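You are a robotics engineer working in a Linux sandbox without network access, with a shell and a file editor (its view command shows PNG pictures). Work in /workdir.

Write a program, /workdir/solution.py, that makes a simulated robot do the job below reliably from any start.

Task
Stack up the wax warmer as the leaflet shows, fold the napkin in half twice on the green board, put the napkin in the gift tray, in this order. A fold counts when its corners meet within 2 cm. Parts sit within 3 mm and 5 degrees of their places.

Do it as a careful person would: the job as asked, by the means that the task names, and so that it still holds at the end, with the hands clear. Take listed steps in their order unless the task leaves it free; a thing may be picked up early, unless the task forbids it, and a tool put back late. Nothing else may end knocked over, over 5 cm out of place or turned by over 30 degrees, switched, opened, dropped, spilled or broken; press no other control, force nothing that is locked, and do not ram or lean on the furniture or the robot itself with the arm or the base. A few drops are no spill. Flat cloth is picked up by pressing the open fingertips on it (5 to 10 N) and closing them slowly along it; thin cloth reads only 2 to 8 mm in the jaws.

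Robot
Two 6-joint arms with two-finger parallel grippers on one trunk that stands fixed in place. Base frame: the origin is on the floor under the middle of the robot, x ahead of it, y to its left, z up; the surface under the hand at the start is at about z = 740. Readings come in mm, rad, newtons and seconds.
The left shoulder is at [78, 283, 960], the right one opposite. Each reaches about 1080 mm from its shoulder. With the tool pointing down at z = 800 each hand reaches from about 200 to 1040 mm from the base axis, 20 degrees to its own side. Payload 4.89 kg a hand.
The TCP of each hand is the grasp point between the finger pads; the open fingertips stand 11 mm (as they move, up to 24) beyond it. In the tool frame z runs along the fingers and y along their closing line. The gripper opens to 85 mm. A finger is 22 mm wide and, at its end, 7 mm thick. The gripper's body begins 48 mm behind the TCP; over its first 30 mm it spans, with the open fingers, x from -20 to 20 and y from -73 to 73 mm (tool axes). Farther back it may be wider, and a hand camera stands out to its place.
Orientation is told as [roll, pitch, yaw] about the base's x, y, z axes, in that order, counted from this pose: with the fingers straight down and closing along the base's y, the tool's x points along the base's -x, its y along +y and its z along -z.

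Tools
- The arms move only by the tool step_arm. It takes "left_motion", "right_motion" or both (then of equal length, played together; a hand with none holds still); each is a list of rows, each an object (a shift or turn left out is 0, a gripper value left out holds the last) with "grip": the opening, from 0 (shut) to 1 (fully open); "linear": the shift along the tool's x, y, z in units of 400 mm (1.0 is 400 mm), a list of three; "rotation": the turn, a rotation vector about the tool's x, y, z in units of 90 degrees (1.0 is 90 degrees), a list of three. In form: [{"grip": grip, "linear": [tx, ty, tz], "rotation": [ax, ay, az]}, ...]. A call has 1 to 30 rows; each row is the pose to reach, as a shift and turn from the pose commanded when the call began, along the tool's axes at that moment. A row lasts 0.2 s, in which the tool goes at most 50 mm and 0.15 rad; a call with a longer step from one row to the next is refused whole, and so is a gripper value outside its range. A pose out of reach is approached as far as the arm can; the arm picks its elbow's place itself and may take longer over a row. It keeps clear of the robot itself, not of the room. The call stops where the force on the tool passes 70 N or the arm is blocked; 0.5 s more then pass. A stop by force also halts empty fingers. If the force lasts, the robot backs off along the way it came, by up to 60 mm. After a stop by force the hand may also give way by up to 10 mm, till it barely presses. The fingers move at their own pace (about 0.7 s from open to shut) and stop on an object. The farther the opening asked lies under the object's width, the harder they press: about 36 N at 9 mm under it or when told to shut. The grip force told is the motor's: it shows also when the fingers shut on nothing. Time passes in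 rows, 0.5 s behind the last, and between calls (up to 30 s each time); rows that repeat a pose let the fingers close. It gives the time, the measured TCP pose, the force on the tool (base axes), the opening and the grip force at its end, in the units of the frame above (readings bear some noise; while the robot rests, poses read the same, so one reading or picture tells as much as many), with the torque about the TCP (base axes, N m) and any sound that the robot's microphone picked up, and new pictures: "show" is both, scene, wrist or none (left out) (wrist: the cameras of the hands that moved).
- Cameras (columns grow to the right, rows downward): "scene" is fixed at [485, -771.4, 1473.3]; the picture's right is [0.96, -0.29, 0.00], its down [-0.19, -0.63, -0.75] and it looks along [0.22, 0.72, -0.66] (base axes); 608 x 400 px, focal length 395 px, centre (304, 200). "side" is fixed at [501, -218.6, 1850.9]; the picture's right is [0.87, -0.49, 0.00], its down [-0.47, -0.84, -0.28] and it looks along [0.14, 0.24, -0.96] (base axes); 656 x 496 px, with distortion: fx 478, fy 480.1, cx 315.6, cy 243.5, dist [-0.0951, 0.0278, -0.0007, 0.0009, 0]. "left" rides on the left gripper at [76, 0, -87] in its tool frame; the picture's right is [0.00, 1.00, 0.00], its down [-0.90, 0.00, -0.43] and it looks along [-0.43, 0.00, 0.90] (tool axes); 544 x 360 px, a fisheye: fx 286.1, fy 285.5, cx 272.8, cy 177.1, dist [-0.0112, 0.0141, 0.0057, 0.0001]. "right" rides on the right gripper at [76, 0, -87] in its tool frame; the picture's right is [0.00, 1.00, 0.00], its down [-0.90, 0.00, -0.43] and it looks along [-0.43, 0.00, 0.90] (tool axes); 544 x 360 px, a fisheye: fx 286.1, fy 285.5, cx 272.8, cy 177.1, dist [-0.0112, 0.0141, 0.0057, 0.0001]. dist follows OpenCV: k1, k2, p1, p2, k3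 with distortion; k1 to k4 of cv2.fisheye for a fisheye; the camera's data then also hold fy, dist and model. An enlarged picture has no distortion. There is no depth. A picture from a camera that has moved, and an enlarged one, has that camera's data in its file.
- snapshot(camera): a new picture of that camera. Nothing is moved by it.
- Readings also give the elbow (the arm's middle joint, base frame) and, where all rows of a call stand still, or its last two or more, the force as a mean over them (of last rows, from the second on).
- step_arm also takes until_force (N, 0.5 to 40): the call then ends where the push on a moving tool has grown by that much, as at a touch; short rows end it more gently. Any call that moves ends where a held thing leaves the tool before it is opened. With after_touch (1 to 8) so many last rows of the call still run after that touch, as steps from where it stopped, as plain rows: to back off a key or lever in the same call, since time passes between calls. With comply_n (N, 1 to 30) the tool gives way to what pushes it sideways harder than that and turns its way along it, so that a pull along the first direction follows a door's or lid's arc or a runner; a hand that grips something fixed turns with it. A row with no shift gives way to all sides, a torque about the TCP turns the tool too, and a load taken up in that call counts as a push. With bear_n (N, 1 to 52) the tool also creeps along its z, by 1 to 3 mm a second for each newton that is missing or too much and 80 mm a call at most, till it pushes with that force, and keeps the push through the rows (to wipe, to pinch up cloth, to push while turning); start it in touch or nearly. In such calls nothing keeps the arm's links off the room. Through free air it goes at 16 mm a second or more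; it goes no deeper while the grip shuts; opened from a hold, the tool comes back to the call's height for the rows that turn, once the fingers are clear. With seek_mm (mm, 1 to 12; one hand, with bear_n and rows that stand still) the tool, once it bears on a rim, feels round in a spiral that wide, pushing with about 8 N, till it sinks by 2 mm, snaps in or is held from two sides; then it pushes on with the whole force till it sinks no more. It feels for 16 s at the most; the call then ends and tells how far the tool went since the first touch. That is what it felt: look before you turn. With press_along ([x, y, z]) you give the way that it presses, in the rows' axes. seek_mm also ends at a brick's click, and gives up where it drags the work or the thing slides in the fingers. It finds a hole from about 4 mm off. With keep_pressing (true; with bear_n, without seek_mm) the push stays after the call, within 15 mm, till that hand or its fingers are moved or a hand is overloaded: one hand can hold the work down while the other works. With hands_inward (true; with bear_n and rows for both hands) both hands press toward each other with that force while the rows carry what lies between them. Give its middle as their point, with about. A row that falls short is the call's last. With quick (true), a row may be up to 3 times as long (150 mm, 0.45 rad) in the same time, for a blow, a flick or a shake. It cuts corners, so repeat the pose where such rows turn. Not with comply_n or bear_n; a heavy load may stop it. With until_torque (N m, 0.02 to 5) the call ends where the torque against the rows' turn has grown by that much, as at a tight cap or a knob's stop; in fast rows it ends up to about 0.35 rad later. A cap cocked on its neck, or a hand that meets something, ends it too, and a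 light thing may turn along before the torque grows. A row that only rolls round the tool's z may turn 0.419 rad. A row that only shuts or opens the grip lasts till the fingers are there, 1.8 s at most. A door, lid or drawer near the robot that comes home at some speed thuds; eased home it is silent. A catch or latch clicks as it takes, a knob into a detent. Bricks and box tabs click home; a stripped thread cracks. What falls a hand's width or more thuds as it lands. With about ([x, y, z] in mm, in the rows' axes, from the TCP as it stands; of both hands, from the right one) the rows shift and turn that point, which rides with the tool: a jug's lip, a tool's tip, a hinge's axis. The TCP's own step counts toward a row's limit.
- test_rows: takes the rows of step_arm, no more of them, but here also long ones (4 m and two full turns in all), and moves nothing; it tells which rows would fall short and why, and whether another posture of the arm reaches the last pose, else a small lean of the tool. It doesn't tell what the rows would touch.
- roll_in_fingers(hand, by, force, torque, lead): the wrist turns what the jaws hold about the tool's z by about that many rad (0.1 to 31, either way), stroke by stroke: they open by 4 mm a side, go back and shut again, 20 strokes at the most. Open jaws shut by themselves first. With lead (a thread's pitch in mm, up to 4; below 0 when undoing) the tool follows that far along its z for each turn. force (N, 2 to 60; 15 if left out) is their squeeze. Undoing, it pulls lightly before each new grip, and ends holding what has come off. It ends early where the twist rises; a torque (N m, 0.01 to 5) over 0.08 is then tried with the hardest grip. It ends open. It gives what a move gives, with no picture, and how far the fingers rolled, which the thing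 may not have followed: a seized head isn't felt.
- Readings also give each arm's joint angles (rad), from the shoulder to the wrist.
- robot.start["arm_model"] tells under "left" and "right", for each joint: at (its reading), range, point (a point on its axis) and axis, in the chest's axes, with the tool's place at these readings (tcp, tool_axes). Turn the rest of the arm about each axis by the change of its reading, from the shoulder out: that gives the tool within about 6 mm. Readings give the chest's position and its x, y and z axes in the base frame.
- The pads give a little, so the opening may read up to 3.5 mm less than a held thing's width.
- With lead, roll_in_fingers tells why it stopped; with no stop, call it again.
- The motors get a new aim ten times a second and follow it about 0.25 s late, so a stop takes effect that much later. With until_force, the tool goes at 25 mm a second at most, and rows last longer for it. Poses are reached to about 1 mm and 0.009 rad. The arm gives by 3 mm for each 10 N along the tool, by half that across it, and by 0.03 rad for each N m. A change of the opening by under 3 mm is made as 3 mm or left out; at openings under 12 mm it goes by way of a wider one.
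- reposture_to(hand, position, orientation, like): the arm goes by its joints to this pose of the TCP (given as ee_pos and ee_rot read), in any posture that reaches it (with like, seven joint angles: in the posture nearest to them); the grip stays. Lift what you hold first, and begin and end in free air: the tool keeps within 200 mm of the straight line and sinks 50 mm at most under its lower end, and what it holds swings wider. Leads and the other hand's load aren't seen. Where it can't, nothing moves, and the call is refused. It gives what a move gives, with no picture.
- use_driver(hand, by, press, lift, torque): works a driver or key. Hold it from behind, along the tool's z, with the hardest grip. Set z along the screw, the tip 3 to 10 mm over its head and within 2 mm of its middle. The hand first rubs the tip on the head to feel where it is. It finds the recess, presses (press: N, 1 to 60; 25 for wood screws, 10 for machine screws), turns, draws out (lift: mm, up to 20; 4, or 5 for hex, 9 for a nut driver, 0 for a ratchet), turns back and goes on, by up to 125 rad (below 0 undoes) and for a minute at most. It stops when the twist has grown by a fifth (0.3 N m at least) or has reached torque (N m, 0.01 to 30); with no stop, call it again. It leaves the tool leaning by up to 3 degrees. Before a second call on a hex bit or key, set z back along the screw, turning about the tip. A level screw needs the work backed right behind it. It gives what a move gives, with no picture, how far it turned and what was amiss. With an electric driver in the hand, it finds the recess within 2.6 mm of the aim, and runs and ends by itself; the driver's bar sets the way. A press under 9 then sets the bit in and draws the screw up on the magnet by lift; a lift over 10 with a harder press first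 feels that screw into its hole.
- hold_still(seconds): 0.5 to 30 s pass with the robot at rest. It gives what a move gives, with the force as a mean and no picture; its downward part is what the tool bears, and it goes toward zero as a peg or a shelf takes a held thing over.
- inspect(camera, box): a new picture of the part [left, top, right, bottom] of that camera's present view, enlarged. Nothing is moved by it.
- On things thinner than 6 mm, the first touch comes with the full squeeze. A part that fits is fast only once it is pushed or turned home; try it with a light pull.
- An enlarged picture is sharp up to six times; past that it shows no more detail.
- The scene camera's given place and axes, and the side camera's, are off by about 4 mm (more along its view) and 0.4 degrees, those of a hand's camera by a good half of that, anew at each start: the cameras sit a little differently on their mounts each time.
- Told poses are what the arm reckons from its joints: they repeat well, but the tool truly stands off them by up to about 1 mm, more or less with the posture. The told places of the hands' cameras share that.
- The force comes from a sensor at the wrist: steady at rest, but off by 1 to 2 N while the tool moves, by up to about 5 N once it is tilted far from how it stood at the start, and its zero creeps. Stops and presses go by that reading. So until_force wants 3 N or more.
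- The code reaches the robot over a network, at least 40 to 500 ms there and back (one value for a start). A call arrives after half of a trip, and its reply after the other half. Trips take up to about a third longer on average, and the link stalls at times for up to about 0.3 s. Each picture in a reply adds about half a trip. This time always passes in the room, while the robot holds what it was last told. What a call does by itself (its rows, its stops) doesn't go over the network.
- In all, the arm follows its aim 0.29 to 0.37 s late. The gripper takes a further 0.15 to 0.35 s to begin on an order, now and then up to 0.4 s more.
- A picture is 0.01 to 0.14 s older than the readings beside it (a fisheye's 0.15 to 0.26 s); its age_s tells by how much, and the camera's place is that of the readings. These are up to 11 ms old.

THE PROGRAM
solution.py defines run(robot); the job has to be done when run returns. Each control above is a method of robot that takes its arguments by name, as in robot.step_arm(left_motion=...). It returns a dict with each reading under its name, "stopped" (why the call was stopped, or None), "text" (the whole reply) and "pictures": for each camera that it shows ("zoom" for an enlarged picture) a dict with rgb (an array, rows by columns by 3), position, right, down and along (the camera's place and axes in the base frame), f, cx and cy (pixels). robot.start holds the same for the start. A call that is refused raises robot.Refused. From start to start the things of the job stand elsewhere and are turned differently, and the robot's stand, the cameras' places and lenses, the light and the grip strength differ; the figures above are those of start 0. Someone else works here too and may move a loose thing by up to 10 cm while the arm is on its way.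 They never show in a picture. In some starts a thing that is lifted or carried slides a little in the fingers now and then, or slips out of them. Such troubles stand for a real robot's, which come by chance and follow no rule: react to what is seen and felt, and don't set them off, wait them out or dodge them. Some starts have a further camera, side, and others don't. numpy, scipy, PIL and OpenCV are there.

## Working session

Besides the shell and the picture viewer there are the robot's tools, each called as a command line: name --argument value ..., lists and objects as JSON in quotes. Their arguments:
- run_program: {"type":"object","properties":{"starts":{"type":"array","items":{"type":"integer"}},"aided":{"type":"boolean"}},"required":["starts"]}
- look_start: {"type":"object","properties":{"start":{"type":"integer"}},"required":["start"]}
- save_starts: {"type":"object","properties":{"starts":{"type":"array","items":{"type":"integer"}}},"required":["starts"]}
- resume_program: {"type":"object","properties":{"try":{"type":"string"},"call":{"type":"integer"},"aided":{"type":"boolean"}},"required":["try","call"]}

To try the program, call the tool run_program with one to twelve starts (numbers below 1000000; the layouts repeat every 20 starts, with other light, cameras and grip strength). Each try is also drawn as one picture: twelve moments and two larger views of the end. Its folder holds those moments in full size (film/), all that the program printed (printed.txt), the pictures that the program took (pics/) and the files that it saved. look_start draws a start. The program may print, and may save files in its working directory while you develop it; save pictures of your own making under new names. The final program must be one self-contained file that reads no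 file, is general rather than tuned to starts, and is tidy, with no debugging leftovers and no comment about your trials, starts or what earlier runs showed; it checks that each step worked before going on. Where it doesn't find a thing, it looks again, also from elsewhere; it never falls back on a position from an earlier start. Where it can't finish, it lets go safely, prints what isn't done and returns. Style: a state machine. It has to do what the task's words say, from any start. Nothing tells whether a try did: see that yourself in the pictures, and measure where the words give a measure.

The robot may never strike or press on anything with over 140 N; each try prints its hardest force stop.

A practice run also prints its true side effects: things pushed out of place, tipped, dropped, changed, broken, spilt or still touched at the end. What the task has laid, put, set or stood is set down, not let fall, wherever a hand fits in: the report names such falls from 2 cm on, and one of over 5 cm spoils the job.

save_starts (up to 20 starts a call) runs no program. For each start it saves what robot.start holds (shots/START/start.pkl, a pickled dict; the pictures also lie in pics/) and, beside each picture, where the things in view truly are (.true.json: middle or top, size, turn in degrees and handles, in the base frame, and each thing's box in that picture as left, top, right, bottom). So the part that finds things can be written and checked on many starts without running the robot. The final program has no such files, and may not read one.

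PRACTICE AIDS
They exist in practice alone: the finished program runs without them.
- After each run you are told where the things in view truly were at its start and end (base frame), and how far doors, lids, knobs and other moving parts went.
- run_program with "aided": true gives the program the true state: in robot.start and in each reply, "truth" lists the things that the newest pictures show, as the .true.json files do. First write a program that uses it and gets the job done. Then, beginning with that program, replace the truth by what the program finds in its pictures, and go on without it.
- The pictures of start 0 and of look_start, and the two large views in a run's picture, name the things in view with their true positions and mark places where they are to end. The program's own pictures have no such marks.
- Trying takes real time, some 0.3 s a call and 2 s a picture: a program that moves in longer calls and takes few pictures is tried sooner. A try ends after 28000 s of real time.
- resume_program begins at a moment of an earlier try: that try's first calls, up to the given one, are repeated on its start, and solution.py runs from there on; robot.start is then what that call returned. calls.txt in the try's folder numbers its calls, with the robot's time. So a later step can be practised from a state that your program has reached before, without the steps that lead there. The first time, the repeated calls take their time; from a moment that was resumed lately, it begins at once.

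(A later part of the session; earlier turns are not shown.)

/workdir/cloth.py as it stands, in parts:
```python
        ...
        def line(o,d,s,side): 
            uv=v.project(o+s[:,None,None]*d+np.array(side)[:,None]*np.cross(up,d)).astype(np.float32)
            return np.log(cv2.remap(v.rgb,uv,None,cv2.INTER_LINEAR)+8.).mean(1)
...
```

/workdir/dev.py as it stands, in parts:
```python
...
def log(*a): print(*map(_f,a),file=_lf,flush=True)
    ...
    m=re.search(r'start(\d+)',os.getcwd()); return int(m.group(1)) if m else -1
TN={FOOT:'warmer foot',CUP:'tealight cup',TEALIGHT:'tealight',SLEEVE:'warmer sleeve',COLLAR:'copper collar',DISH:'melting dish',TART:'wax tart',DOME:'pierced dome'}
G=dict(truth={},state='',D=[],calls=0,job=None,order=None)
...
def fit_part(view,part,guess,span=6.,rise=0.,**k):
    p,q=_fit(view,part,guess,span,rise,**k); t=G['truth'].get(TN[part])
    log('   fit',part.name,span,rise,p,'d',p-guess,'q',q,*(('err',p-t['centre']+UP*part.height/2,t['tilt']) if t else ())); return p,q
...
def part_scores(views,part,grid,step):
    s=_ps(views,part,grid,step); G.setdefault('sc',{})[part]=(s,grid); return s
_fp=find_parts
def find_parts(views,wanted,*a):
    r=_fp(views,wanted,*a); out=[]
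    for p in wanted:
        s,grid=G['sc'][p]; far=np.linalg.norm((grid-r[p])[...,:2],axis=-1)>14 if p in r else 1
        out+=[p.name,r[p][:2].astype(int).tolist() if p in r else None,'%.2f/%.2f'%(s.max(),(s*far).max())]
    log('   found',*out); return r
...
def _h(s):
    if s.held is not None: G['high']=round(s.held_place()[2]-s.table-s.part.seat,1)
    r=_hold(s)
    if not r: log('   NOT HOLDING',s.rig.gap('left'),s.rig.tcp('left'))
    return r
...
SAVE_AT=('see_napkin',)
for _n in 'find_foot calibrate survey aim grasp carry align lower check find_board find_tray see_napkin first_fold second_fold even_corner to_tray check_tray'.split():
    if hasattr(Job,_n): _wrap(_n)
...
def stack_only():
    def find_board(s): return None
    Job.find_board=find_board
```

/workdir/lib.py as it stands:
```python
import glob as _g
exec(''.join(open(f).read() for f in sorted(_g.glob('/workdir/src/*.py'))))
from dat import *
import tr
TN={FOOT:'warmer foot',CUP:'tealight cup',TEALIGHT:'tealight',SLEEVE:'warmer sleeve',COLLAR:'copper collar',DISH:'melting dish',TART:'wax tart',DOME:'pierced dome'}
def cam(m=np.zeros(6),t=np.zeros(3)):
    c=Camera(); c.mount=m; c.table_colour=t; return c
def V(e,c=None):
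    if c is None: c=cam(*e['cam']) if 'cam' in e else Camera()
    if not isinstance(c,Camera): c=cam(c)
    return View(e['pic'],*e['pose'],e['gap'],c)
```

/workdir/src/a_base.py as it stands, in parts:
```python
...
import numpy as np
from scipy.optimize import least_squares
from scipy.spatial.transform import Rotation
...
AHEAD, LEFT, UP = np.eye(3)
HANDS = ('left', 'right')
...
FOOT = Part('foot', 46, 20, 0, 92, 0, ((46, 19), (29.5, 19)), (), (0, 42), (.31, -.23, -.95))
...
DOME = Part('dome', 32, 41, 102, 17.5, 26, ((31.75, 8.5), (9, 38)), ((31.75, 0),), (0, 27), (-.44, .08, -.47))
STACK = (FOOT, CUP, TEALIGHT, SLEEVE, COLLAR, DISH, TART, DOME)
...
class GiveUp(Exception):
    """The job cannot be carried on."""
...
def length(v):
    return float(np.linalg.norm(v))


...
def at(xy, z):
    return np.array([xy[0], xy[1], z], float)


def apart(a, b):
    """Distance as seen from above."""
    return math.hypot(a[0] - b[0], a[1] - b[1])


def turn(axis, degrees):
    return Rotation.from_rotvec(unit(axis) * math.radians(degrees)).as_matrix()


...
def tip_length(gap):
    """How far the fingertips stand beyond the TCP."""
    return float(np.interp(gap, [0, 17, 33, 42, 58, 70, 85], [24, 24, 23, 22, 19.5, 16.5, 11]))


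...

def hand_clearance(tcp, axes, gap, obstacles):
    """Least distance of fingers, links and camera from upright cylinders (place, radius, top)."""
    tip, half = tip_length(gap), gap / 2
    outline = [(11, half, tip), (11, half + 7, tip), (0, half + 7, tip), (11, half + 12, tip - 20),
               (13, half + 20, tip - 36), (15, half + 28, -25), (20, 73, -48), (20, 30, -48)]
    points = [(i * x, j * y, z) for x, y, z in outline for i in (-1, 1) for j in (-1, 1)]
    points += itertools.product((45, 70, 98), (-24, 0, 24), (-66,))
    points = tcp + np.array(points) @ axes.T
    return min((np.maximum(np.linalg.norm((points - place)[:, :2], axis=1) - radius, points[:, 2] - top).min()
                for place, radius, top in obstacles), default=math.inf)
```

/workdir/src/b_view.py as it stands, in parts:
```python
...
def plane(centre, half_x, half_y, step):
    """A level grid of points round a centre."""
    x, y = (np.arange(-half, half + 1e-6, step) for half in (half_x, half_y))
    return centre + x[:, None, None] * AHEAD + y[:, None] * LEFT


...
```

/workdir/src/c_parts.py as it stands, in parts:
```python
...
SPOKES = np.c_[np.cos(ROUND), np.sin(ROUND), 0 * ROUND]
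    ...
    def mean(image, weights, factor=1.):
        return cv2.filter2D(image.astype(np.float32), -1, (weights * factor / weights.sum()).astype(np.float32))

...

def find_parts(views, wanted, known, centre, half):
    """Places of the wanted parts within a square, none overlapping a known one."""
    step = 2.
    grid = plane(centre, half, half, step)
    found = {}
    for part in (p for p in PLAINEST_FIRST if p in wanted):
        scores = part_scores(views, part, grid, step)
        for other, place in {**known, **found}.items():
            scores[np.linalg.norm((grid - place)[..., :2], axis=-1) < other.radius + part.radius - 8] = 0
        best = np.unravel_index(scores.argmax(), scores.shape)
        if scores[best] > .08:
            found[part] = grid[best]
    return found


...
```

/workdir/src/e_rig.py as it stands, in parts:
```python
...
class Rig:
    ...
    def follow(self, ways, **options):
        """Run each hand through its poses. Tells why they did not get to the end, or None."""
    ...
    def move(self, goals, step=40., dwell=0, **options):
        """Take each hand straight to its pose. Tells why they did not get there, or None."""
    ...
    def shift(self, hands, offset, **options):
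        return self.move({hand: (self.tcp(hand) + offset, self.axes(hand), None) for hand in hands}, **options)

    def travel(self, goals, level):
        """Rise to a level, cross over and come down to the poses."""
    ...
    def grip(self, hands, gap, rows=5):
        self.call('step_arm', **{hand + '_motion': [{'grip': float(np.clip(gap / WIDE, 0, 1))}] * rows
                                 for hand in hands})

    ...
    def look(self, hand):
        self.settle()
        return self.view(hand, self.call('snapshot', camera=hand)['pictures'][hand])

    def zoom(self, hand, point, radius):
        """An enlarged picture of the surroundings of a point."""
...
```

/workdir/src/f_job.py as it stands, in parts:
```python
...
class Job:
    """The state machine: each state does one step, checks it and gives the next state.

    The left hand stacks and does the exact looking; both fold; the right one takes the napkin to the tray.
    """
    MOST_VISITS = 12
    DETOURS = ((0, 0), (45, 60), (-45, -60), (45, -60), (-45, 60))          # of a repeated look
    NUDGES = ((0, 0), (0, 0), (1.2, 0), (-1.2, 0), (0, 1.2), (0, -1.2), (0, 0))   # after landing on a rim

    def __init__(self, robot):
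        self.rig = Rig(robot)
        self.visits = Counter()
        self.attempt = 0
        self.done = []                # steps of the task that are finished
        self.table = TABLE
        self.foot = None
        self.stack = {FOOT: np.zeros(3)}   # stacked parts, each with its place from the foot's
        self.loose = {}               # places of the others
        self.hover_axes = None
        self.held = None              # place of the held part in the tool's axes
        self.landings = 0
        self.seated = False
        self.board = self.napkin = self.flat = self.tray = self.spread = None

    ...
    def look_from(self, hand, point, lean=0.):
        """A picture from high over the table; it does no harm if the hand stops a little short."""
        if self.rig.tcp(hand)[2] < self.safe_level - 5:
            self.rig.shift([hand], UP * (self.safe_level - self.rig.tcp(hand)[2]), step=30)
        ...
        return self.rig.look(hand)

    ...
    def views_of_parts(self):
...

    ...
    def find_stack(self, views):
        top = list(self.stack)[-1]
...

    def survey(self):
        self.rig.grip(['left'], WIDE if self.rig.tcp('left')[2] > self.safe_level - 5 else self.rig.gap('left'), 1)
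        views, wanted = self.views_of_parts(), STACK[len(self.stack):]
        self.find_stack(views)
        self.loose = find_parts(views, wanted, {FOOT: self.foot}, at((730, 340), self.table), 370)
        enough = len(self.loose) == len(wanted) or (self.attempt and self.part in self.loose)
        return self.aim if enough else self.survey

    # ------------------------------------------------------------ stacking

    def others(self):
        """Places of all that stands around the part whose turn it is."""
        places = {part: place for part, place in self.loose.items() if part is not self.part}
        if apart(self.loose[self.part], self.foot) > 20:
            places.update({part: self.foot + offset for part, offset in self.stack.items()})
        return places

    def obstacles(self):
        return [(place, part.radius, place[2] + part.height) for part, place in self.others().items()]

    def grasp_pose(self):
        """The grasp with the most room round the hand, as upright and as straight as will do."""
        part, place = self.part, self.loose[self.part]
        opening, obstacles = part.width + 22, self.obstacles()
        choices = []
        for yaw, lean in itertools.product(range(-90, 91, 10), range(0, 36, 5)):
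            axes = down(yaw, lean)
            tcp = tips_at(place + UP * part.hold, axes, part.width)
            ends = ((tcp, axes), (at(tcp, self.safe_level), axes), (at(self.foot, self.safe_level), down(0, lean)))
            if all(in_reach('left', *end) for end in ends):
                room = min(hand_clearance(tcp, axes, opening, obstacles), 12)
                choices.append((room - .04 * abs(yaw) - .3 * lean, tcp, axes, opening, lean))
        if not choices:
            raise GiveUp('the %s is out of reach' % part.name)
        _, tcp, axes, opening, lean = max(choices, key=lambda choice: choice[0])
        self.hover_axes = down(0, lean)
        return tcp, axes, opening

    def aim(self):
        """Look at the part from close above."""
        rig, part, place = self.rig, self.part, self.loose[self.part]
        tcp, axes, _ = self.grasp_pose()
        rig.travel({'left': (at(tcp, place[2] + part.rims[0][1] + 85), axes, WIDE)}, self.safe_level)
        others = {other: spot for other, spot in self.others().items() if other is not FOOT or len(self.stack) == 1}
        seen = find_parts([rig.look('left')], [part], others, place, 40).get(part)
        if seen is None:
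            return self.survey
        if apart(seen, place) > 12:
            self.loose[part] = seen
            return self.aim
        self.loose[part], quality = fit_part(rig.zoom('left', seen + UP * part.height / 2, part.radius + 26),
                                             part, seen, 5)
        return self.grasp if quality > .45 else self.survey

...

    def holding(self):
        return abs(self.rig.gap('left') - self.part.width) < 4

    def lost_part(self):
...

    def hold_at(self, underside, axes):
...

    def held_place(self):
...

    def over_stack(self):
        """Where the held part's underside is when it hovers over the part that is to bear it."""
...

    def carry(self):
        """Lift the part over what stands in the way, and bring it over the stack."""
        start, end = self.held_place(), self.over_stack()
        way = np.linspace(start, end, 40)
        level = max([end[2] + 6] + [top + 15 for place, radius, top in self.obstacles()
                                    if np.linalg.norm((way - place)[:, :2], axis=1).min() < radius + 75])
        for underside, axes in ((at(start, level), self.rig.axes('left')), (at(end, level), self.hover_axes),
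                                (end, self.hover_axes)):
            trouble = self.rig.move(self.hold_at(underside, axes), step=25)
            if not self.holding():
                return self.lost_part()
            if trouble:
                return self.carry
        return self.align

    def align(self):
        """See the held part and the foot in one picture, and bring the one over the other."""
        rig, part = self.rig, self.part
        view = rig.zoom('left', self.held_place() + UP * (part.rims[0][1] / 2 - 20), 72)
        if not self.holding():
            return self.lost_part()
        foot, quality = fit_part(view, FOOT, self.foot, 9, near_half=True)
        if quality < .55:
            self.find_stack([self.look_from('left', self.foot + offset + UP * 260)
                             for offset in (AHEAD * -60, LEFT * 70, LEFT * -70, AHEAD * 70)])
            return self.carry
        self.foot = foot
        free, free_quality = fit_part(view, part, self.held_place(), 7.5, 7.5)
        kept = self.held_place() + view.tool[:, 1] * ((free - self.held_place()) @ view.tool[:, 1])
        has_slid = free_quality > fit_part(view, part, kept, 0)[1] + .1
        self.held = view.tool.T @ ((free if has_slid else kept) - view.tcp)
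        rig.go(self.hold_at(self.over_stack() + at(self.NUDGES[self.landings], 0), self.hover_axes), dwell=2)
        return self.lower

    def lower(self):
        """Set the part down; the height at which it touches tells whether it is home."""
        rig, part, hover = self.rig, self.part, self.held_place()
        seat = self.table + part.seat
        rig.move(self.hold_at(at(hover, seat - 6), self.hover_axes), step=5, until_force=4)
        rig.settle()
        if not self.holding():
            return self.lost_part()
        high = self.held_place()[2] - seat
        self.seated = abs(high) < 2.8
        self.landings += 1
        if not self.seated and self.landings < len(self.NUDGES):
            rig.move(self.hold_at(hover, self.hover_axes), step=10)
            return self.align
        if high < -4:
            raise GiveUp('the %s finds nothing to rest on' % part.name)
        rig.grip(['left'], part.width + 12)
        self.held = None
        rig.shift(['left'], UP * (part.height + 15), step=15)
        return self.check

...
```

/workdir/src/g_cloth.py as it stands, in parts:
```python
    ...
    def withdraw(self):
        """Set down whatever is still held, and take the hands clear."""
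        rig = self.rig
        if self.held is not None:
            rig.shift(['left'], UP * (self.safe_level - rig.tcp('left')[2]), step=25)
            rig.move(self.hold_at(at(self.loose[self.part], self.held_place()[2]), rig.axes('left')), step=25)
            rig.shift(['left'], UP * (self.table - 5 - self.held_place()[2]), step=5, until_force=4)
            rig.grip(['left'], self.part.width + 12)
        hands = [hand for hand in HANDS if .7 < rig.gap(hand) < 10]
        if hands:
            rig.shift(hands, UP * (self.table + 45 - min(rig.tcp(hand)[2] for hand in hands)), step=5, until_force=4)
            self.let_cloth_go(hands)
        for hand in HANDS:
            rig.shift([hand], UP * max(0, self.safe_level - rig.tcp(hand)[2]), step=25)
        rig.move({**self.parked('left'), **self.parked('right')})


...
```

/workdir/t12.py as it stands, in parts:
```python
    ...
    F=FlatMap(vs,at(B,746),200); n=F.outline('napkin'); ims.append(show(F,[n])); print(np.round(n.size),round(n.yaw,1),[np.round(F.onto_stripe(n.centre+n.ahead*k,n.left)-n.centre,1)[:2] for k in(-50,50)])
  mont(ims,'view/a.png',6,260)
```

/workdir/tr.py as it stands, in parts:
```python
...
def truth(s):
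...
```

```bash
cd /workdir; head -50 runs/026_start725/log.txt | cut -c1-220; echo; grep -E "LAND|ON |mount|held|END" runs/026_start720/log.txt | cut -c1-150; grep -hE "REL|F1|outline|GAP|SHORT|STOP" runs/026_start74*/log.txt | cut -c1-120
```

```text
find_foot tealight cup #0 t0 c0
   found foot [592, 192] 0.70/0.31
calibrate tealight cup #0 t23 c19
   fit foot 12 0.00 (591.6,190.3,740.0) d (-0.4,-1.7,0.0) q 0.85 err (-1.4,-0.7,0.0) 0
   fit foot 9 9 (593.6,190.4,738.2) d (2.0,0.1,-1.8) q 0.80 err (0.6,-0.6,-1.8) 0
   fit foot 9 9 (593.6,190.4,738.1) d (2.0,0.1,-1.6) q 0.80 err (0.6,-0.6,-1.9) 0
   fit foot 9 9 (592.5,187.8,737.8) d (0.8,-2.5,-2.0) q 0.85 err (-0.5,-3.2,-2.2) 0
   fit foot 9 9 (591.1,192.2,738.3) d (-0.5,1.9,-1.5) q 0.77 err (-1.9,1.2,-1.7) 0
   fit foot 9 9 (593.6,190.8,737.8) d (1.9,0.5,-2.0) q 0.79 err (0.6,-0.2,-2.2) 0
   mount (2.3,0.1,-1.7) (0.2,-0.0,-0.0) (591.4,189.9,739.8) 1.35
survey tealight cup #0 t63 c42
   found foot [591, 189] 0.70/0.32
   found tealight cup [486, 132] 0.42/0.19 tealight [544, 312] 0.73/0.17 sleeve [650, 430] 0.46/0.13 collar [772, 222] 0.38/0.13 dish [816, 112] 0.52/0.18 wax tart [728, 112] 0.67/0.03 dome [808, 398] 0.67/0.16
aim tealight cup #0 t92 c61
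   found tealight cup [484, 134] 0.40/0.11
   fit tealight cup 5 0.00 (486.5,134.1,739.8) d (2.5,0.1,0.0) q 0.84 err (-1.5,-1.9,-0.2) 0
grasp tealight cup #0 t107 c67
   fit tealight cup 5 0.00 (491.1,138.6,739.8) d (4.6,4.5,0.0) q 0.14 err (4.1,-59.4,-0.2) 0
survey tealight cup #1 t113 c71
   found foot [591, 189] 0.67/0.37
   found tealight cup [486, 196] 0.35/0.16 tealight [544, 312] 0.72/0.19 sleeve [650, 430] 0.57/0.07 collar [770, 222] 0.37/0.17 dish [816, 112] 0.49/0.18 wax tart [728, 112] 0.66/0.04 dome [808, 398] 0.66/0.16
aim tealight cup #1 t139 c91
   found tealight cup [484, 196] 0.37/0.11
   fit tealight cup 5 0.00 (485.6,196.4,739.8) d (1.6,0.4,0.0) q 0.83 err (-1.4,-1.6,-0.2) 0
grasp tealight cup #1 t154 c97
   fit tealight cup 5 0.00 (485.8,196.2,739.8) d (0.2,-0.2,0.0) q 0.85 err (-1.2,-1.8,-0.2) 0
carry tealight cup #0 t164 c102
   STOP stopped in row 5 (left hand): the held thing left the tool; the commanded pose is now the measured one
   NOT HOLDING 31.20 (591.2,189.8,807.7)
survey tealight cup #2 t169 c105
   found foot [587, 189] 0.30/0.21
   found tealight cup None 0.01/0.01 tealight [544, 312] 0.74/0.14 sleeve [650, 430] 0.45/0.14 collar [770, 222] 0.39/0.13 dish [816, 112] 0.53/0.18 wax tart [728, 112] 0.71/0.04 dome [808, 400] 0.62/0.18
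survey tealight cup #3 t193 c125
   found foot [589, 189] 0.36/0.22
   found tealight cup None 0.01/0.01 tealight [544, 312] 0.71/0.16 sleeve [650, 430] 0.56/0.10 collar [770, 222] 0.40/0.12 dish [816, 112] 0.52/0.19 wax tart [728, 112] 0.72/0.03 dome [808, 398] 0.64/0.18
survey tealight cup #4 t222 c144
   found foot [587, 189] 0.32/0.22
   found tealight cup None 0.00/0.00 tealight [544, 312] 0.75/0.19 sleeve [652, 430] 0.48/0.15 collar [772, 222] 0.37/0.16 dish [816, 112] 0.41/0.15 wax tart [728, 112] 0.67/0.07 dome [806, 398] 0.63/0.16
survey tealight cup #5 t250 c163
   found foot [589, 189] 0.36/0.25
   found tealight cup None 0.00/0.00 tealight [544, 312] 0.74/0.15 sleeve [650, 430] 0.46/0.13 collar [770, 222] 0.37/0.13 dish [816, 112] 0.51/0.18 wax tart [728, 112] 0.67/0.05 dome [808, 398] 0.65/0.15
survey tealight cup #6 t278 c182
   found foot [589, 189] 0.33/0.22
   found tealight cup None 0.00/0.00 tealight [544, 312] 0.72/0.23 sleeve [650, 430] 0.59/0.08 collar [770, 222] 0.37/0.17 dish [816, 112] 0.51/0.20 wax tart [728, 112] 0.66/0.05 dome [808, 398] 0.66/0.17
survey tealight cup #7 t306 c201
   found foot [587, 189] 0.36/0.20
   found tealight cup None 0.00/0.00 tealight [544, 312] 0.74/0.15 sleeve [650, 430] 0.45/0.15 collar [770, 222] 0.40/0.12 dish [816, 112] 0.52/0.17 wax tart [728, 112] 0.71/0.04 dome [808, 400] 0.62/0.18
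survey tealight cup #8 t334 c220
   found foot [589, 189] 0.35/0.21
   found tealight cup None 0.01/0.01 tealight [544, 312] 0.72/0.17 sleeve [650, 430] 0.56/0.10 collar [770, 222] 0.40/0.13 dish [816, 112] 0.58/0.18 wax tart [728, 112] 0.71/0.04 dome [808, 398] 0.65/0.18

   mount (2.0,0.1,-2.4) (-0.0,-0.1,0.0) (703.6,434.6,739.3) 1.62
   held (-0.0,0.7,33.9) at (0.5,0.2,-0.0)
   LAND tealight cup True 1 -0.10
   ON tealight cup (0.2,0.2,9.0) (0.0,0.0,8.0) 0
   held (0.5,2.2,38.3) at (0.1,-0.8,-0.0)
   LAND tealight True 1 -0.30
   ON tealight (0.4,-0.6,13.0) (0.0,0.0,19.0) 0
   held (-0.6,0.7,61.4) at (0.6,-0.1,-0.5)
   LAND sleeve True 1 -0.20
   ON sleeve (-0.4,0.2,14.0) (0.0,1.0,39.0) 0
   held (0.4,0.7,28.2) at (-0.1,0.8,0.2)
   LAND collar True 1 0.10
   ON collar (0.0,0.4,77.0) (0.0,1.0,76.0) 0
   held (0.5,0.8,29.3) at (-0.0,0.3,-0.3)
   LAND dish True 1 0.50
   ON dish (0.9,0.9,89.0) (0.0,1.0,89.0) 0
   held (-0.1,0.8,32.1) at (-0.4,-0.7,-0.3)
   LAND wax tart True 1 -0.50
   ON wax tart (0.7,-0.1,101.0) (1.0,0.0,99.0) 0
   held (-0.4,1.0,50.1) at (-0.0,-0.4,-0.0)
   LAND dome True 1 0.70
   ON dome (1.1,0.4,102.0) (1.0,1.0,113.0) 0
END ['stack the wax warmer'] 399.80 cpu 16.25
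   outline board napkin (710.0,-71.0,743.4) (356.0,358.0) 0.00
   outline tray (711.2,-386.2,759.4) (221.6,201.6) 1.51
   outline napkin (683.8,-93.3,745.4) (292.6,285.7) 0.21
GAP 2.00 2.00
   outline napkin (624.3,-84.0,745.4) (149.3,292.1) -0.87
F1 (-4,3) (-1,3)
GAP 2.40 2.80
   outline napkin (713.0,-140.1,745.4) (151.0,145.0) 0.00
REL see (-11,-2) (7,-5) (-1,-14) max 18
   outline tray (711.0,-386.3,759.4) (221.1,201.3) 1.51
GAP 2.80
   outline napkin (708.6,-383.9,749.4) (153.1,145.4) 0.97
   outline tray (713.8,-386.1,749.4) (227.4,208.1) 1.60
REL che (-12,-2) (7,-5) (0,-7) max 19
   outline board napkin (659.0,-118.0,744.0) (354.0,356.0) 0.00
   outline tray (608.6,-428.5,760.0) (220.0,199.9) -6.01
   outline napkin (626.9,-131.0,746.0) (293.6,287.2) -2.32
GAP 1.90 1.90
   outline napkin (570.5,-131.0,746.0) (149.0,292.0) 0.00
F1 (-5,4) (0,3)
GAP 5.50 5.20
   outline napkin (613.3,-168.1,746.0) (151.6,145.3) -1.41
REL see (-7,2) (11,-2) (2,-10) max 18
   outline tray (608.4,-428.3,760.0) (220.0,199.7) -6.01
GAP 1.90
   outline napkin (605.6,-420.9,750.0) (154.0,147.4) -7.47
   outline tray (611.1,-428.3,750.0) (225.8,206.4) -6.05
REL che (-14,-7) (9,-2) (-1,-9) max 24
```

```bash
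cd /workdir && python3 - <<'EOF'
s=open('src/a_base.py').read()
a=s.index("def hand_clearance")
s=s[:a]+'''def hand_points(gap):
    """Outermost points of fingers, links and camera, in the tool's axes."""
    tip, half = tip_length(gap), gap / 2
    outline = [(11, half, tip), (11, half + 7, tip), (0, half + 7, tip), (11, half + 12, tip - 20),
               (13, half + 20, tip - 36), (15, half + 28, -25), (20, 73, -48), (20, 30, -48)]
    points = [(i * x, j * y, z) for x, y, z in outline for i in (-1, 1) for j in (-1, 1)]
    return np.array(points + list(itertools.product((45, 70, 98), (-24, 0, 24), (-66,))))


def clearance(points, obstacles):
    """Least distance of points from upright cylinders, each given as (place, radius, top)."""
    return min((np.maximum(np.linalg.norm((points - place)[:, :2], axis=1) - radius, points[:, 2] - top).min()
                for place, radius, top in obstacles), default=math.inf)


def lift_needed(points, obstacles):
    """For each set of points, how far it has to rise to pass well clear of such cylinders."""
    return np.max([np.where(np.linalg.norm((points - place)[..., :2], axis=-1) < radius + 12,
                            top + 12 - points[..., 2], 0).max(-1) for place, radius, top in obstacles], axis=0)


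'''
open('src/a_base.py','w').write(s)

s=open('src/c_parts.py').read()
s=s.replace('''def find_parts(views, wanted, known, centre, half):
    """Places of the wanted parts within a square, none overlapping a known one."""
    step = 2.
    grid = plane(centre, half, half, step)
    found = {}
    for part in (p for p in PLAINEST_FIRST if p in wanted):
        scores = part_scores(views, part, grid, step)
        for other, place in {**known, **found}.items():
            scores[np.linalg.norm((grid - place)[..., :2], axis=-1) < other.radius + part.radius - 8] = 0
        best = np.unravel_index(scores.argmax(), scores.shape)
        if scores[best] > .08:
            found[part] = grid[best]
    return found
''','''def find_parts(views, wanted, known, centre, half, lifts=(0,), least=.15):
    """Places of the wanted parts in a square or so much above it, none of them inside a known part."""
    step = 2.
    grids = np.array([plane(centre + UP * lift, half, half, step) for lift in lifts])
    found = {}
    for part in (p for p in PLAINEST_FIRST if p in wanted):
        scores = np.array([part_scores(views, part, grid, step) for grid in grids])
        for other, place in {**known, **found}.items():
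            beside = np.linalg.norm((grids - place)[..., :2], axis=-1)
            scores[(beside < other.radius + part.radius - 8) & (grids[..., 2] < place[2] + other.height / 3)] = 0
        best = np.unravel_index(scores.argmax(), scores.shape)
        if scores[best] > least:
            found[part] = grids[best]
    return found
''')
open('src/c_parts.py','w').write(s)

s=open('src/f_job.py').read()
a=s.index("    def survey(self):"); b=s.index("    # ------------------------------------------------------------ stacking")
s=s[:a]+'''    def survey(self):
        views, wanted = self.views_of_parts(), STACK[len(self.stack):]
        self.find_stack(views)
        self.loose = find_parts(views, wanted, {FOOT: self.foot}, at((730, 340), self.table), 370)
        if self.slipped_at is not None:
            return self.find_fallen
        enough = len(self.loose) == len(wanted) or (self.attempt and self.part in self.loose)
        return self.aim if enough else self.survey

    def find_fallen(self):
        """A part that slipped out may have come to rest on something else."""
        part, spot = self.part, at(self.slipped_at, self.table)
        views = [self.look_from('left', spot + offset + self.detour / 2 + UP * 215)
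                 for offset in ((-30, 0, 0), (60, 0, 0), (20, 70, 0), (20, -70, 0))]
        lifts = np.arange(0, self.slipped_at[2] - self.table + 1, 5)
        beside = {other: place for other, place in self.loose.items() if other is not part}
        place = find_parts(views, [part], {FOOT: self.foot, **beside}, spot, 130, lifts, .1).get(part)
        if place is None and part not in self.loose:
            return self.find_fallen
        self.loose[part] = self.loose[part] if place is None else place
        return self.aim

'''+s[b:]
a=s.index("    def others(self):"); b=s.index("    def grasp_pose")
s=s[:a]+'''    def obstacles(self, with_stack=True):
        """All that stands around the part whose turn it is."""
        places = {part: place for part, place in self.loose.items() if part is not self.part}
        if with_stack:
            places.update({part: self.foot + offset for part, offset in self.stack.items()})
        return [(place, part.radius, place[2] + part.height) for part, place in places.items()]

'''+s[b:]
s=s.replace("opening, obstacles = part.width + 22, self.obstacles()","opening, obstacles = part.width + 22, self.obstacles(apart(place, self.foot) > 10)")
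s=s.replace("hand_clearance(tcp, axes, opening, obstacles)","clearance(tcp + hand_points(opening) @ axes.T, obstacles)")
a=s.index("        others = {other: spot"); b=s.index("    def holding(self):")
s=s[:a]+'''        perched = place[2] > self.table + 7
        seen = find_parts([rig.look('left')], [part], {}, place, 30, least=.05 if perched else .12).get(part)
        if seen is None:
            return self.survey
        if apart(seen, place) > 12:
            self.loose[part] = seen
            return self.aim
        view = rig.zoom('left', seen + UP * part.height / 2, part.radius + 26)
        self.loose[part], quality = fit_part(view, part, seen, 5, 0 if place[2] == self.table else 4.5)
        return self.grasp if quality > (.3 if perched else .45) else self.survey

    def grasp(self):
        """Come down gently, see that the part is still between the fingers, and take it."""
        rig, part, place = self.rig, self.part, self.loose[self.part]
        perched = place[2] > self.table + 7
        tcp, axes, opening = self.grasp_pose()
        above = {'left': (at(tcp, rig.tcp('left')[2]), axes, opening)}
        if np.trace(axes.T @ rig.axes('left')) < 2.9:
            rig.travel(above, self.safe_level)
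        rig.go(above, dwell=2)
        if rig.move({'left': (tcp, axes, None)}, step=10, until_force=5):
            if not perched or rig.tcp('left')[2] > tcp[2] + part.rims[0][1] - part.hold:
                return self.survey
            rig.shift(['left'], UP * 3)
        seen, quality = fit_part(rig.look('left'), part, place, 5)
        if not perched and (quality < .4 or apart(seen, place) > 4):
            return self.survey
        rig.grip(['left'], part.width - 12)
        if not self.holding():
            rig.grip(['left'], opening)
            return self.survey
        self.held = rig.axes('left').T @ (place - rig.tcp('left')) * (1, 0, 1)
        self.landings, self.slipped_at = 0, None
        if perched:
            return self.set_aside
        self.home = place
        return self.carry

'''+s[b:]
s=s.replace('''        self.held = None
        self.rig.grip(['left'], self.part.width + 12)
        return self.survey
''','''        self.slipped_at, self.held = self.held_place(), None
        self.rig.grip(['left'], self.part.width + 12)
        return self.survey
''')
a=s.index("    def carry(self):"); b=s.index("    def align(self):")
s=s[:a]+'''    def carrying_way(self, end, end_axes):
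        """Poses that bring the held part to a place: low, and round other things rather than over them."""
        start, axes = self.held_place(), self.rig.axes('left')
        shares = np.linspace(0, 1, 41)
        twist = Rotation.from_matrix(end_axes @ axes.T).as_rotvec()
        turned = Rotation.from_rotvec(shares[:, None] * twist).as_matrix() @ axes
        underside = np.vstack([SPOKES[::8] * self.part.radius, np.zeros(3)])
        load = np.array([np.vstack([(hand_points(self.part.width) - self.held) @ a.T, underside]) for a in turned])
        obstacles = self.obstacles()
        known = np.array([start, end, *(place for place, _, _ in obstacles)])
        corners = itertools.product(*np.linspace(known.min(0), known.max(0), 9).T[:2])
        best = None
        for corner in ((start + end) / 2, *corners):
            legs = np.cumsum([0, apart(start, corner) + 1e-6, apart(corner, end) + 1e-6])
            way = np.array([np.interp(shares * legs[2], legs, [start[i], corner[i], end[i]]) for i in (0, 1)]).T
            way = np.c_[way, np.full(len(way), self.table + 15)]
            lift = lift_needed(way[:, None] + load, obstacles)
            cost = legs[2] * (1 + 4 * np.mean(lift > 0))
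            if best is None or cost < best[0]:
                best = cost, way + UP * maximum_filter1d(lift, 3)[:, None]
        places, poses = np.vstack([start, at(start, max(start[2], best[1][0, 2])), best[1], end]), []
        turned = [axes, axes, *turned, end_axes]
        last = 0
        for i in range(1, len(places)):
            step = places[min(i + 1, len(places) - 1)] - places[last]
            if i in (1, len(places) - 2, len(places) - 1) or abs(step[2]) > .1 or length(step) > 22 or i - last > 2:
                count = math.ceil(length(places[i] - places[last]) / 22 + 1e-6)
                poses += [(place - turned[i] @ self.held, turned[i], None)
                          for place in np.linspace(places[last], places[i], count + 1)[1:]]
                last = i
        return poses

    def carry(self):
        trouble = self.rig.follow({'left': self.carrying_way(self.over_stack(), self.hover_axes)})
        if not self.holding():
            return self.lost_part()
        return self.carry if trouble else self.align

    def put_back(self):
        """Stand the held part where it was taken from. Tells whether it stayed in the fingers till then."""
        rig = self.rig
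        rig.follow({'left': self.carrying_way(self.home + UP * 25, rig.axes('left'))})
        if not self.holding():
            return False
        rig.shift(['left'], UP * (self.table - 12 - self.held_place()[2]), step=5, until_force=4)
        self.loose[self.part], self.held = at(self.held_place(), self.table), None
        rig.grip(['left'], self.part.width + 16)
        return True

    def set_aside(self):
        """A part that may sit askew in the fingers is stood on the table and taken anew."""
        return self.aim if self.put_back() else self.lost_part()

'''+s[b:]
s=s.replace('''        if not self.seated and self.landings < len(self.NUDGES):
            rig.move(self.hold_at(hover, self.hover_axes), step=10)
            return self.align
        if high < -4:
            raise GiveUp('the %s finds nothing to rest on' % part.name)
''','''        wedged = part is DOME and self.landings >= 3 and 0 < high < 9.5 and not self.has_slid
        if not self.seated and not wedged:            # the dome binds in the fingers and drops home once let go
            rig.move(self.hold_at(hover, self.hover_axes), step=10)
            return self.align if self.landings < len(self.NUDGES) else self.set_aside
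''')
s=s.replace("NUDGES = ((0, 0), (0, 0), (1.2, 0), (-1.2, 0), (0, 1.2), (0, -1.2), (0, 0))   #","NUDGES = ((0, 0), (0, 0), (0, 0), (1.5, 0), (-1.5, 0))                  #")
s=s.replace("        has_slid = free","        self.has_slid = free").replace("free if has_slid","free if self.has_slid")
s=s.replace("        self.seated = False\n","        self.seated = self.has_slid = False\n        self.home = None              # where the held part was taken from\n        self.slipped_at = None\n")
s=s.replace("MOST_VISITS = 12","MOST_VISITS = 16")
open('src/f_job.py','w').write(s)

s=open('src/g_cloth.py').read()
a=s.index("            rig.shift(['left'], UP * (self.safe_level - rig.tcp('left')[2]), step=25)"); b=s.index("        hands = [hand for hand in HANDS if .7")
s=s[:a]+"            self.put_back()\n"+s[b:]
open('src/g_cloth.py','w').write(s)
s=open('src/a_base.py').read()
s=s.replace("from scipy.optimize","from scipy.ndimage import maximum_filter1d\nfrom scipy.optimize")
open('src/a_base.py','w').write(s)
s=open('dev.py').read()
s=s.replace("find_foot calibrate survey aim","find_foot calibrate survey find_fallen set_aside aim").replace("def find_parts(views,wanted,*a):\n    r=_fp(views,wanted,*a); out=[]","def find_parts(views,wanted,*a,**k):\n    G['sc']={}; r=_fp(views,wanted,*a,**k); out=[]")
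s=s.replace("G.setdefault('sc',{})[part]=(s,grid); return s","G['sc'].setdefault(part,[]).append((s.copy(),grid)); return s").replace("s,grid=G['sc'][p];","s,grid=map(np.array,zip(*G['sc'][p]));").replace("r[p][:2].astype(int).tolist() if p in r else None,'%.2f/%.2f'%(s.max(),(s*far).max())","r[p].astype(int).tolist() if p in r else None,'%.2f/%.2f'%((s*~far).max() if p in r else 0,(s*far).max())")
s=s.replace("if not r: log('   NOT HOLDING',s.rig.gap('left'),s.rig.tcp('left'))","if not r: log('   NOT HOLDING',s.rig.gap('left'),s.rig.tcp('left'),'home',s.home,'foot',s.foot,'t',s.rig.readings['clock'],{k:G['truth'].get(TN[s.part],{}).get(k) for k in('centre','tilt')})")
open('dev.py','w').write(s)
EOF
cat > t14.py <<'EOF'
from lib import *
import time
class R: start={'left_ee_pos':[0,0,0],'left_ee_rot':[0,0,0]}
im=np.full((4*330,5*330,3),255,np.uint8)
for s in range(20):
    T=tr.truth(s); j=Job(R)
    if any(n not in T for n in TN.values()): continue
    j.foot=at(T['warmer foot']['centre'],740); j.loose={p:at(T[TN[p]]['centre'],740) for p in STACK[1:]}
    px=lambda p:(int((640-p[1])*.55)+s%5*330,int((1000-p[0])*.55)+s//5*330)
    for p,c in {**j.loose,FOOT:j.foot}.items(): cv2.circle(im,px(c),int(p.radius*.55),(0,0,0)); cv2.putText(im,str(STACK.index(p)),px(c),0,.4,(0,0,0))
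    out=[]
    for p in STACK[1:]:
        t=time.time(); tcp,axes,op=j.grasp_pose(); j.rig.readings={'left_ee_pos':tcp,'left_ee_rot':Rotation.from_matrix(axes@np.diag([-1.,1,-1])).as_euler('xyz')}
        j.held=axes.T@(j.loose[p]-tcp); W=j.carrying_way(j.over_stack(),j.hover_axes); P=np.array([tcp]+[w[0] for w in W]); U=np.array([w[0]+w[1]@j.held for w in W])
        rot=max(length(Rotation.from_matrix(a[1].T@b[1]).as_rotvec()) for a,b in zip([(0,axes)]+W,W))
        out.append('%d/%d/%.2f/c%d'%(len(W),np.linalg.norm(np.diff(P,axis=0),axis=1).max(),rot,clearance(tcp+hand_points(op)@axes.T,j.obstacles())))
        for a,b in zip(U,U[1:]): cv2.line(im,px(a),px(b),(0,160,0) if b[2]<757 else (0,0,255),1)
        j.stack[p]=UP*p.seat; del j.loose[p]
    print(s,*out,round(time.time()-t,2))
print(np.round(U))
cv2.imwrite('view/a.png',im)
EOF
python3 t14.py | cut -c1-150 | head -60
```

```text
0 26/15/0.00/c25 18/17/0.00/c34 20/17/0.00/c47 26/20/0.00/c159 21/19/0.00/c73 22/20/0.00/c81 29/18/0.00/c194 0.08
1 18/21/0.00/c42 18/20/0.00/c41 19/18/0.00/c32 19/21/0.00/c32 27/20/0.00/c36 22/19/0.00/c52 23/18/0.00/c64 0.08
2 17/17/0.00/c37 18/18/0.00/c44 19/18/0.00/c28 19/21/0.00/c15 21/19/0.00/c91 22/19/0.00/c47 23/19/0.00/c139 0.08
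3 17/17/0.00/c29 19/16/0.00/c47 24/18/0.00/c55 20/21/0.04/c17 21/19/0.00/c82 24/20/0.00/c42 29/18/0.00/c183 0.09
4 17/17/0.00/c32 18/17/0.00/c33 19/21/0.00/c34 22/18/0.00/c26 22/17/0.00/c85 22/17/0.00/c93 24/18/0.00/c115 0.08
5 17/17/0.00/c44 20/16/0.00/c35 19/18/0.00/c106 20/21/0.00/c31 21/19/0.00/c61 23/20/0.00/c36 29/18/0.00/c174 0.08
6 18/18/0.00/c12 19/17/0.00/c65 19/18/0.00/c75 20/21/0.00/c17 20/19/0.00/c53 22/20/0.00/c28 23/19/0.00/c139 0.08
7 18/15/0.00/c21 18/17/0.03/c16 18/18/0.00/c65 20/21/0.00/c77 21/19/0.00/c11 23/20/0.00/c59 24/19/0.00/c104 0.08
8 18/15/0.00/c29 18/20/0.00/c63 19/17/0.00/c32 20/21/0.04/c17 21/19/0.00/c77 23/18/0.00/c68 23/18/0.00/c89 0.08
9 17/17/0.00/c16 19/16/0.00/c26 18/20/0.00/c100 20/21/0.04/c12 21/19/0.00/c54 22/19/0.00/c64 25/18/0.00/c67 0.09
10 17/19/0.00/c78 18/17/0.00/c97 19/18/0.00/c25 21/19/0.00/c22 21/19/0.00/c47 28/20/0.00/c97 23/18/0.00/c95 0.08
11 17/15/0.05/c15 25/21/0.00/c14 19/19/0.00/c65 20/21/0.00/c13 21/19/0.00/c39 22/20/0.00/c73 23/17/0.00/c105 0.08
12 23/18/0.00/c14 23/21/0.00/c43 18/18/0.00/c48 21/21/0.04/c22 27/19/0.00/c102 23/20/0.05/c14 23/18/0.00/c75 0.08
13 17/17/0.00/c31 18/17/0.00/c13 19/17/0.00/c65 20/21/0.03/c15 21/19/0.01/c18 22/20/0.00/c42 24/19/0.00/c120 0.08
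14 23/19/0.00/c37 19/16/0.00/c32 18/20/0.00/c39 20/21/0.00/c73 22/21/0.00/c36 22/20/0.00/c59 23/18/0.00/c73 0.08
15 18/15/0.00/c29 19/16/0.00/c20 19/17/0.00/c28 20/21/0.01/c11 21/19/0.00/c81 22/17/0.00/c59 24/18/0.00/c110 0.08
16 17/17/0.00/c32 25/18/0.00/c51 18/17/0.00/c45 20/21/0.00/c30 21/19/0.00/c75 25/20/0.00/c38 26/19/0.00/c138 0.08
17 17/21/0.00/c11 18/17/0.00/c34 18/18/0.00/c142 20/21/0.00/c66 21/19/0.01/c15 22/20/0.00/c38 28/21/0.00/c169 0.08
18 17/17/0.00/c32 18/17/0.00/c80 19/18/0.00/c26 20/21/0.05/c22 21/21/0.00/c38 21/21/0.00/c86 26/18/0.00/c129 0.08
19 17/15/0.00/c40 18/19/0.05/c13 19/18/0.00/c46 20/21/0.03/c15 22/21/0.00/c38 22/19/0.00/c154 29/18/0.00/c160 0.08
[[738. 520. 755.]
 [738. 505. 755.]
 [738. 490. 755.]
 [738. 475. 755.]
 [738. 460. 755.]
 [738. 445. 755.]
 [738. 430. 755.]
 [738. 416. 755.]
 [738. 401. 755.]
 [738. 386. 755.]
 [738. 371. 755.]
 [738. 356. 755.]
 [738. 341. 755.]
 [738. 333. 755.]
 [738. 326. 763.]
 [738. 319. 763.]
 [737. 312. 772.]
 [732. 306. 786.]
 [731. 305. 805.]
 [729. 303. 824.]
 [728. 302. 842.]
 [727. 300. 861.]
 [722. 295. 869.]
 [712. 283. 869.]
 [702. 272. 869.]
 [693. 261. 869.]
 [683. 250. 869.]
 [678. 244. 869.]
 [678. 244. 865.]]
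```

```bash
cd /workdir && python3 - <<'EOF'
s=open('src/f_job.py').read()
a=s.index("    def carrying_way("); b=s.index("    def carry(self):")
s=s[:a]+'''    def carrying_way(self, end, end_axes):
        """Poses that bring the held part to a place: low, and round other things rather than over them."""
        start, axes, obstacles = self.held_place(), self.rig.axes('left'), self.obstacles()
        twist = Rotation.from_matrix(end_axes @ axes.T).as_rotvec()
        shares = np.linspace(0, 1, 61)

        def turned(share):
            return Rotation.from_rotvec(share * twist).as_matrix() @ axes

        hand, rim = hand_points(self.part.width) - self.held, SPOKES[::8] * self.part.radius
        load = np.array([np.vstack([hand @ turned(share).T, rim]) for share in shares])

        def way_by(corner):
            legs = np.cumsum([0, apart(start, corner) + 1e-6, apart(corner, end) + 1e-6])
            way = resample([at(point, self.table + 15) for point in (start, corner, end)], legs, len(shares))
            lift = lift_needed(way[:, None] + load, obstacles)
            return legs[2] * (1 + 4 * np.mean(lift > 0)), way + UP * maximum_filter1d(lift, 3)[:, None]

        known = np.array([start, end, *(place for place, _, _ in obstacles)])
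        corners = [(start + end) / 2, *itertools.product(*np.linspace(known.min(0), known.max(0), 9).T[:2])]
        way = min(map(way_by, corners), key=lambda choice: choice[0])[1]
        way[:, 2] = np.maximum(way[:, 2], (start[2] + 15) * (np.linalg.norm((way - start)[:, :2], axis=1) < 40))
        way = np.c_[np.vstack([start, way, end]), np.r_[0, shares, 1]]
        steps = np.diff(way, axis=0)
        rows = np.cumsum([0, *np.maximum(np.linalg.norm(steps[:, :3], axis=1) / 16, steps[:, 3] * length(twist) / .1)])
        return [(point[:3] - turned(point[3]) @ self.held, turned(point[3]), None)
                for point in resample(way, rows, math.ceil(rows[-1]) + 1)[1:]]

'''+s[b:]
open('src/f_job.py','w').write(s)
s=open('src/a_base.py').read()
s=s.replace('''def turn(axis, degrees):''','''def resample(points, marks, count):
    """So many points on a line through others, evenly spaced by the marks of these."""
    return np.array([np.interp(np.linspace(0, marks[-1], count), marks, column) for column in np.transpose(points)]).T


def turn(axis, degrees):''')
open('src/a_base.py','w').write(s)
EOF
python3 t14.py | cut -c1-150 | head -3; cat > solution.py <<'EOF'
import glob
exec(''.join(open(f).read() for f in sorted(glob.glob('/workdir/src/*.py'))))
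exec(open('/workdir/dev.py').read())
stack_only()
EOF
cat > st.sh <<'EOF'
#!/bin/bash
# stacking summary of the last n runs
for d in $(ls -d /workdir/runs/* | sort -V | tail -$1); do echo "== ${d##*/} $(grep -E 'LAND' $d/log.txt | awk '{printf "%s:%s ", substr($2,1,3), $NF}') surveys $(grep -c '^survey' $d/log.txt) $(grep END $d/log.txt | sed 's/.*]//')"; grep -E "NOT HOLD|STOP|SHORT|Error|^set_aside|^find_fallen" $d/log.txt | cut -c1-190 | head -${2:-6}; done
EOF
chmod +x st.sh
```

```text
0 23/15/0.00/c25 17/15/0.00/c34 16/15/0.00/c47 26/15/0.00/c159 20/15/0.00/c73 18/15/0.00/c81 28/15/0.00/c194 0.11
1 21/15/0.00/c42 20/15/0.00/c41 12/15/0.00/c32 16/15/0.00/c32 27/15/0.00/c36 19/15/0.00/c52 20/15/0.00/c64 0.11
2 12/15/0.00/c37 20/15/0.00/c44 11/15/0.00/c28 16/15/0.00/c15 21/15/0.00/c91 17/15/0.00/c47 25/15/0.00/c139 0.11
```

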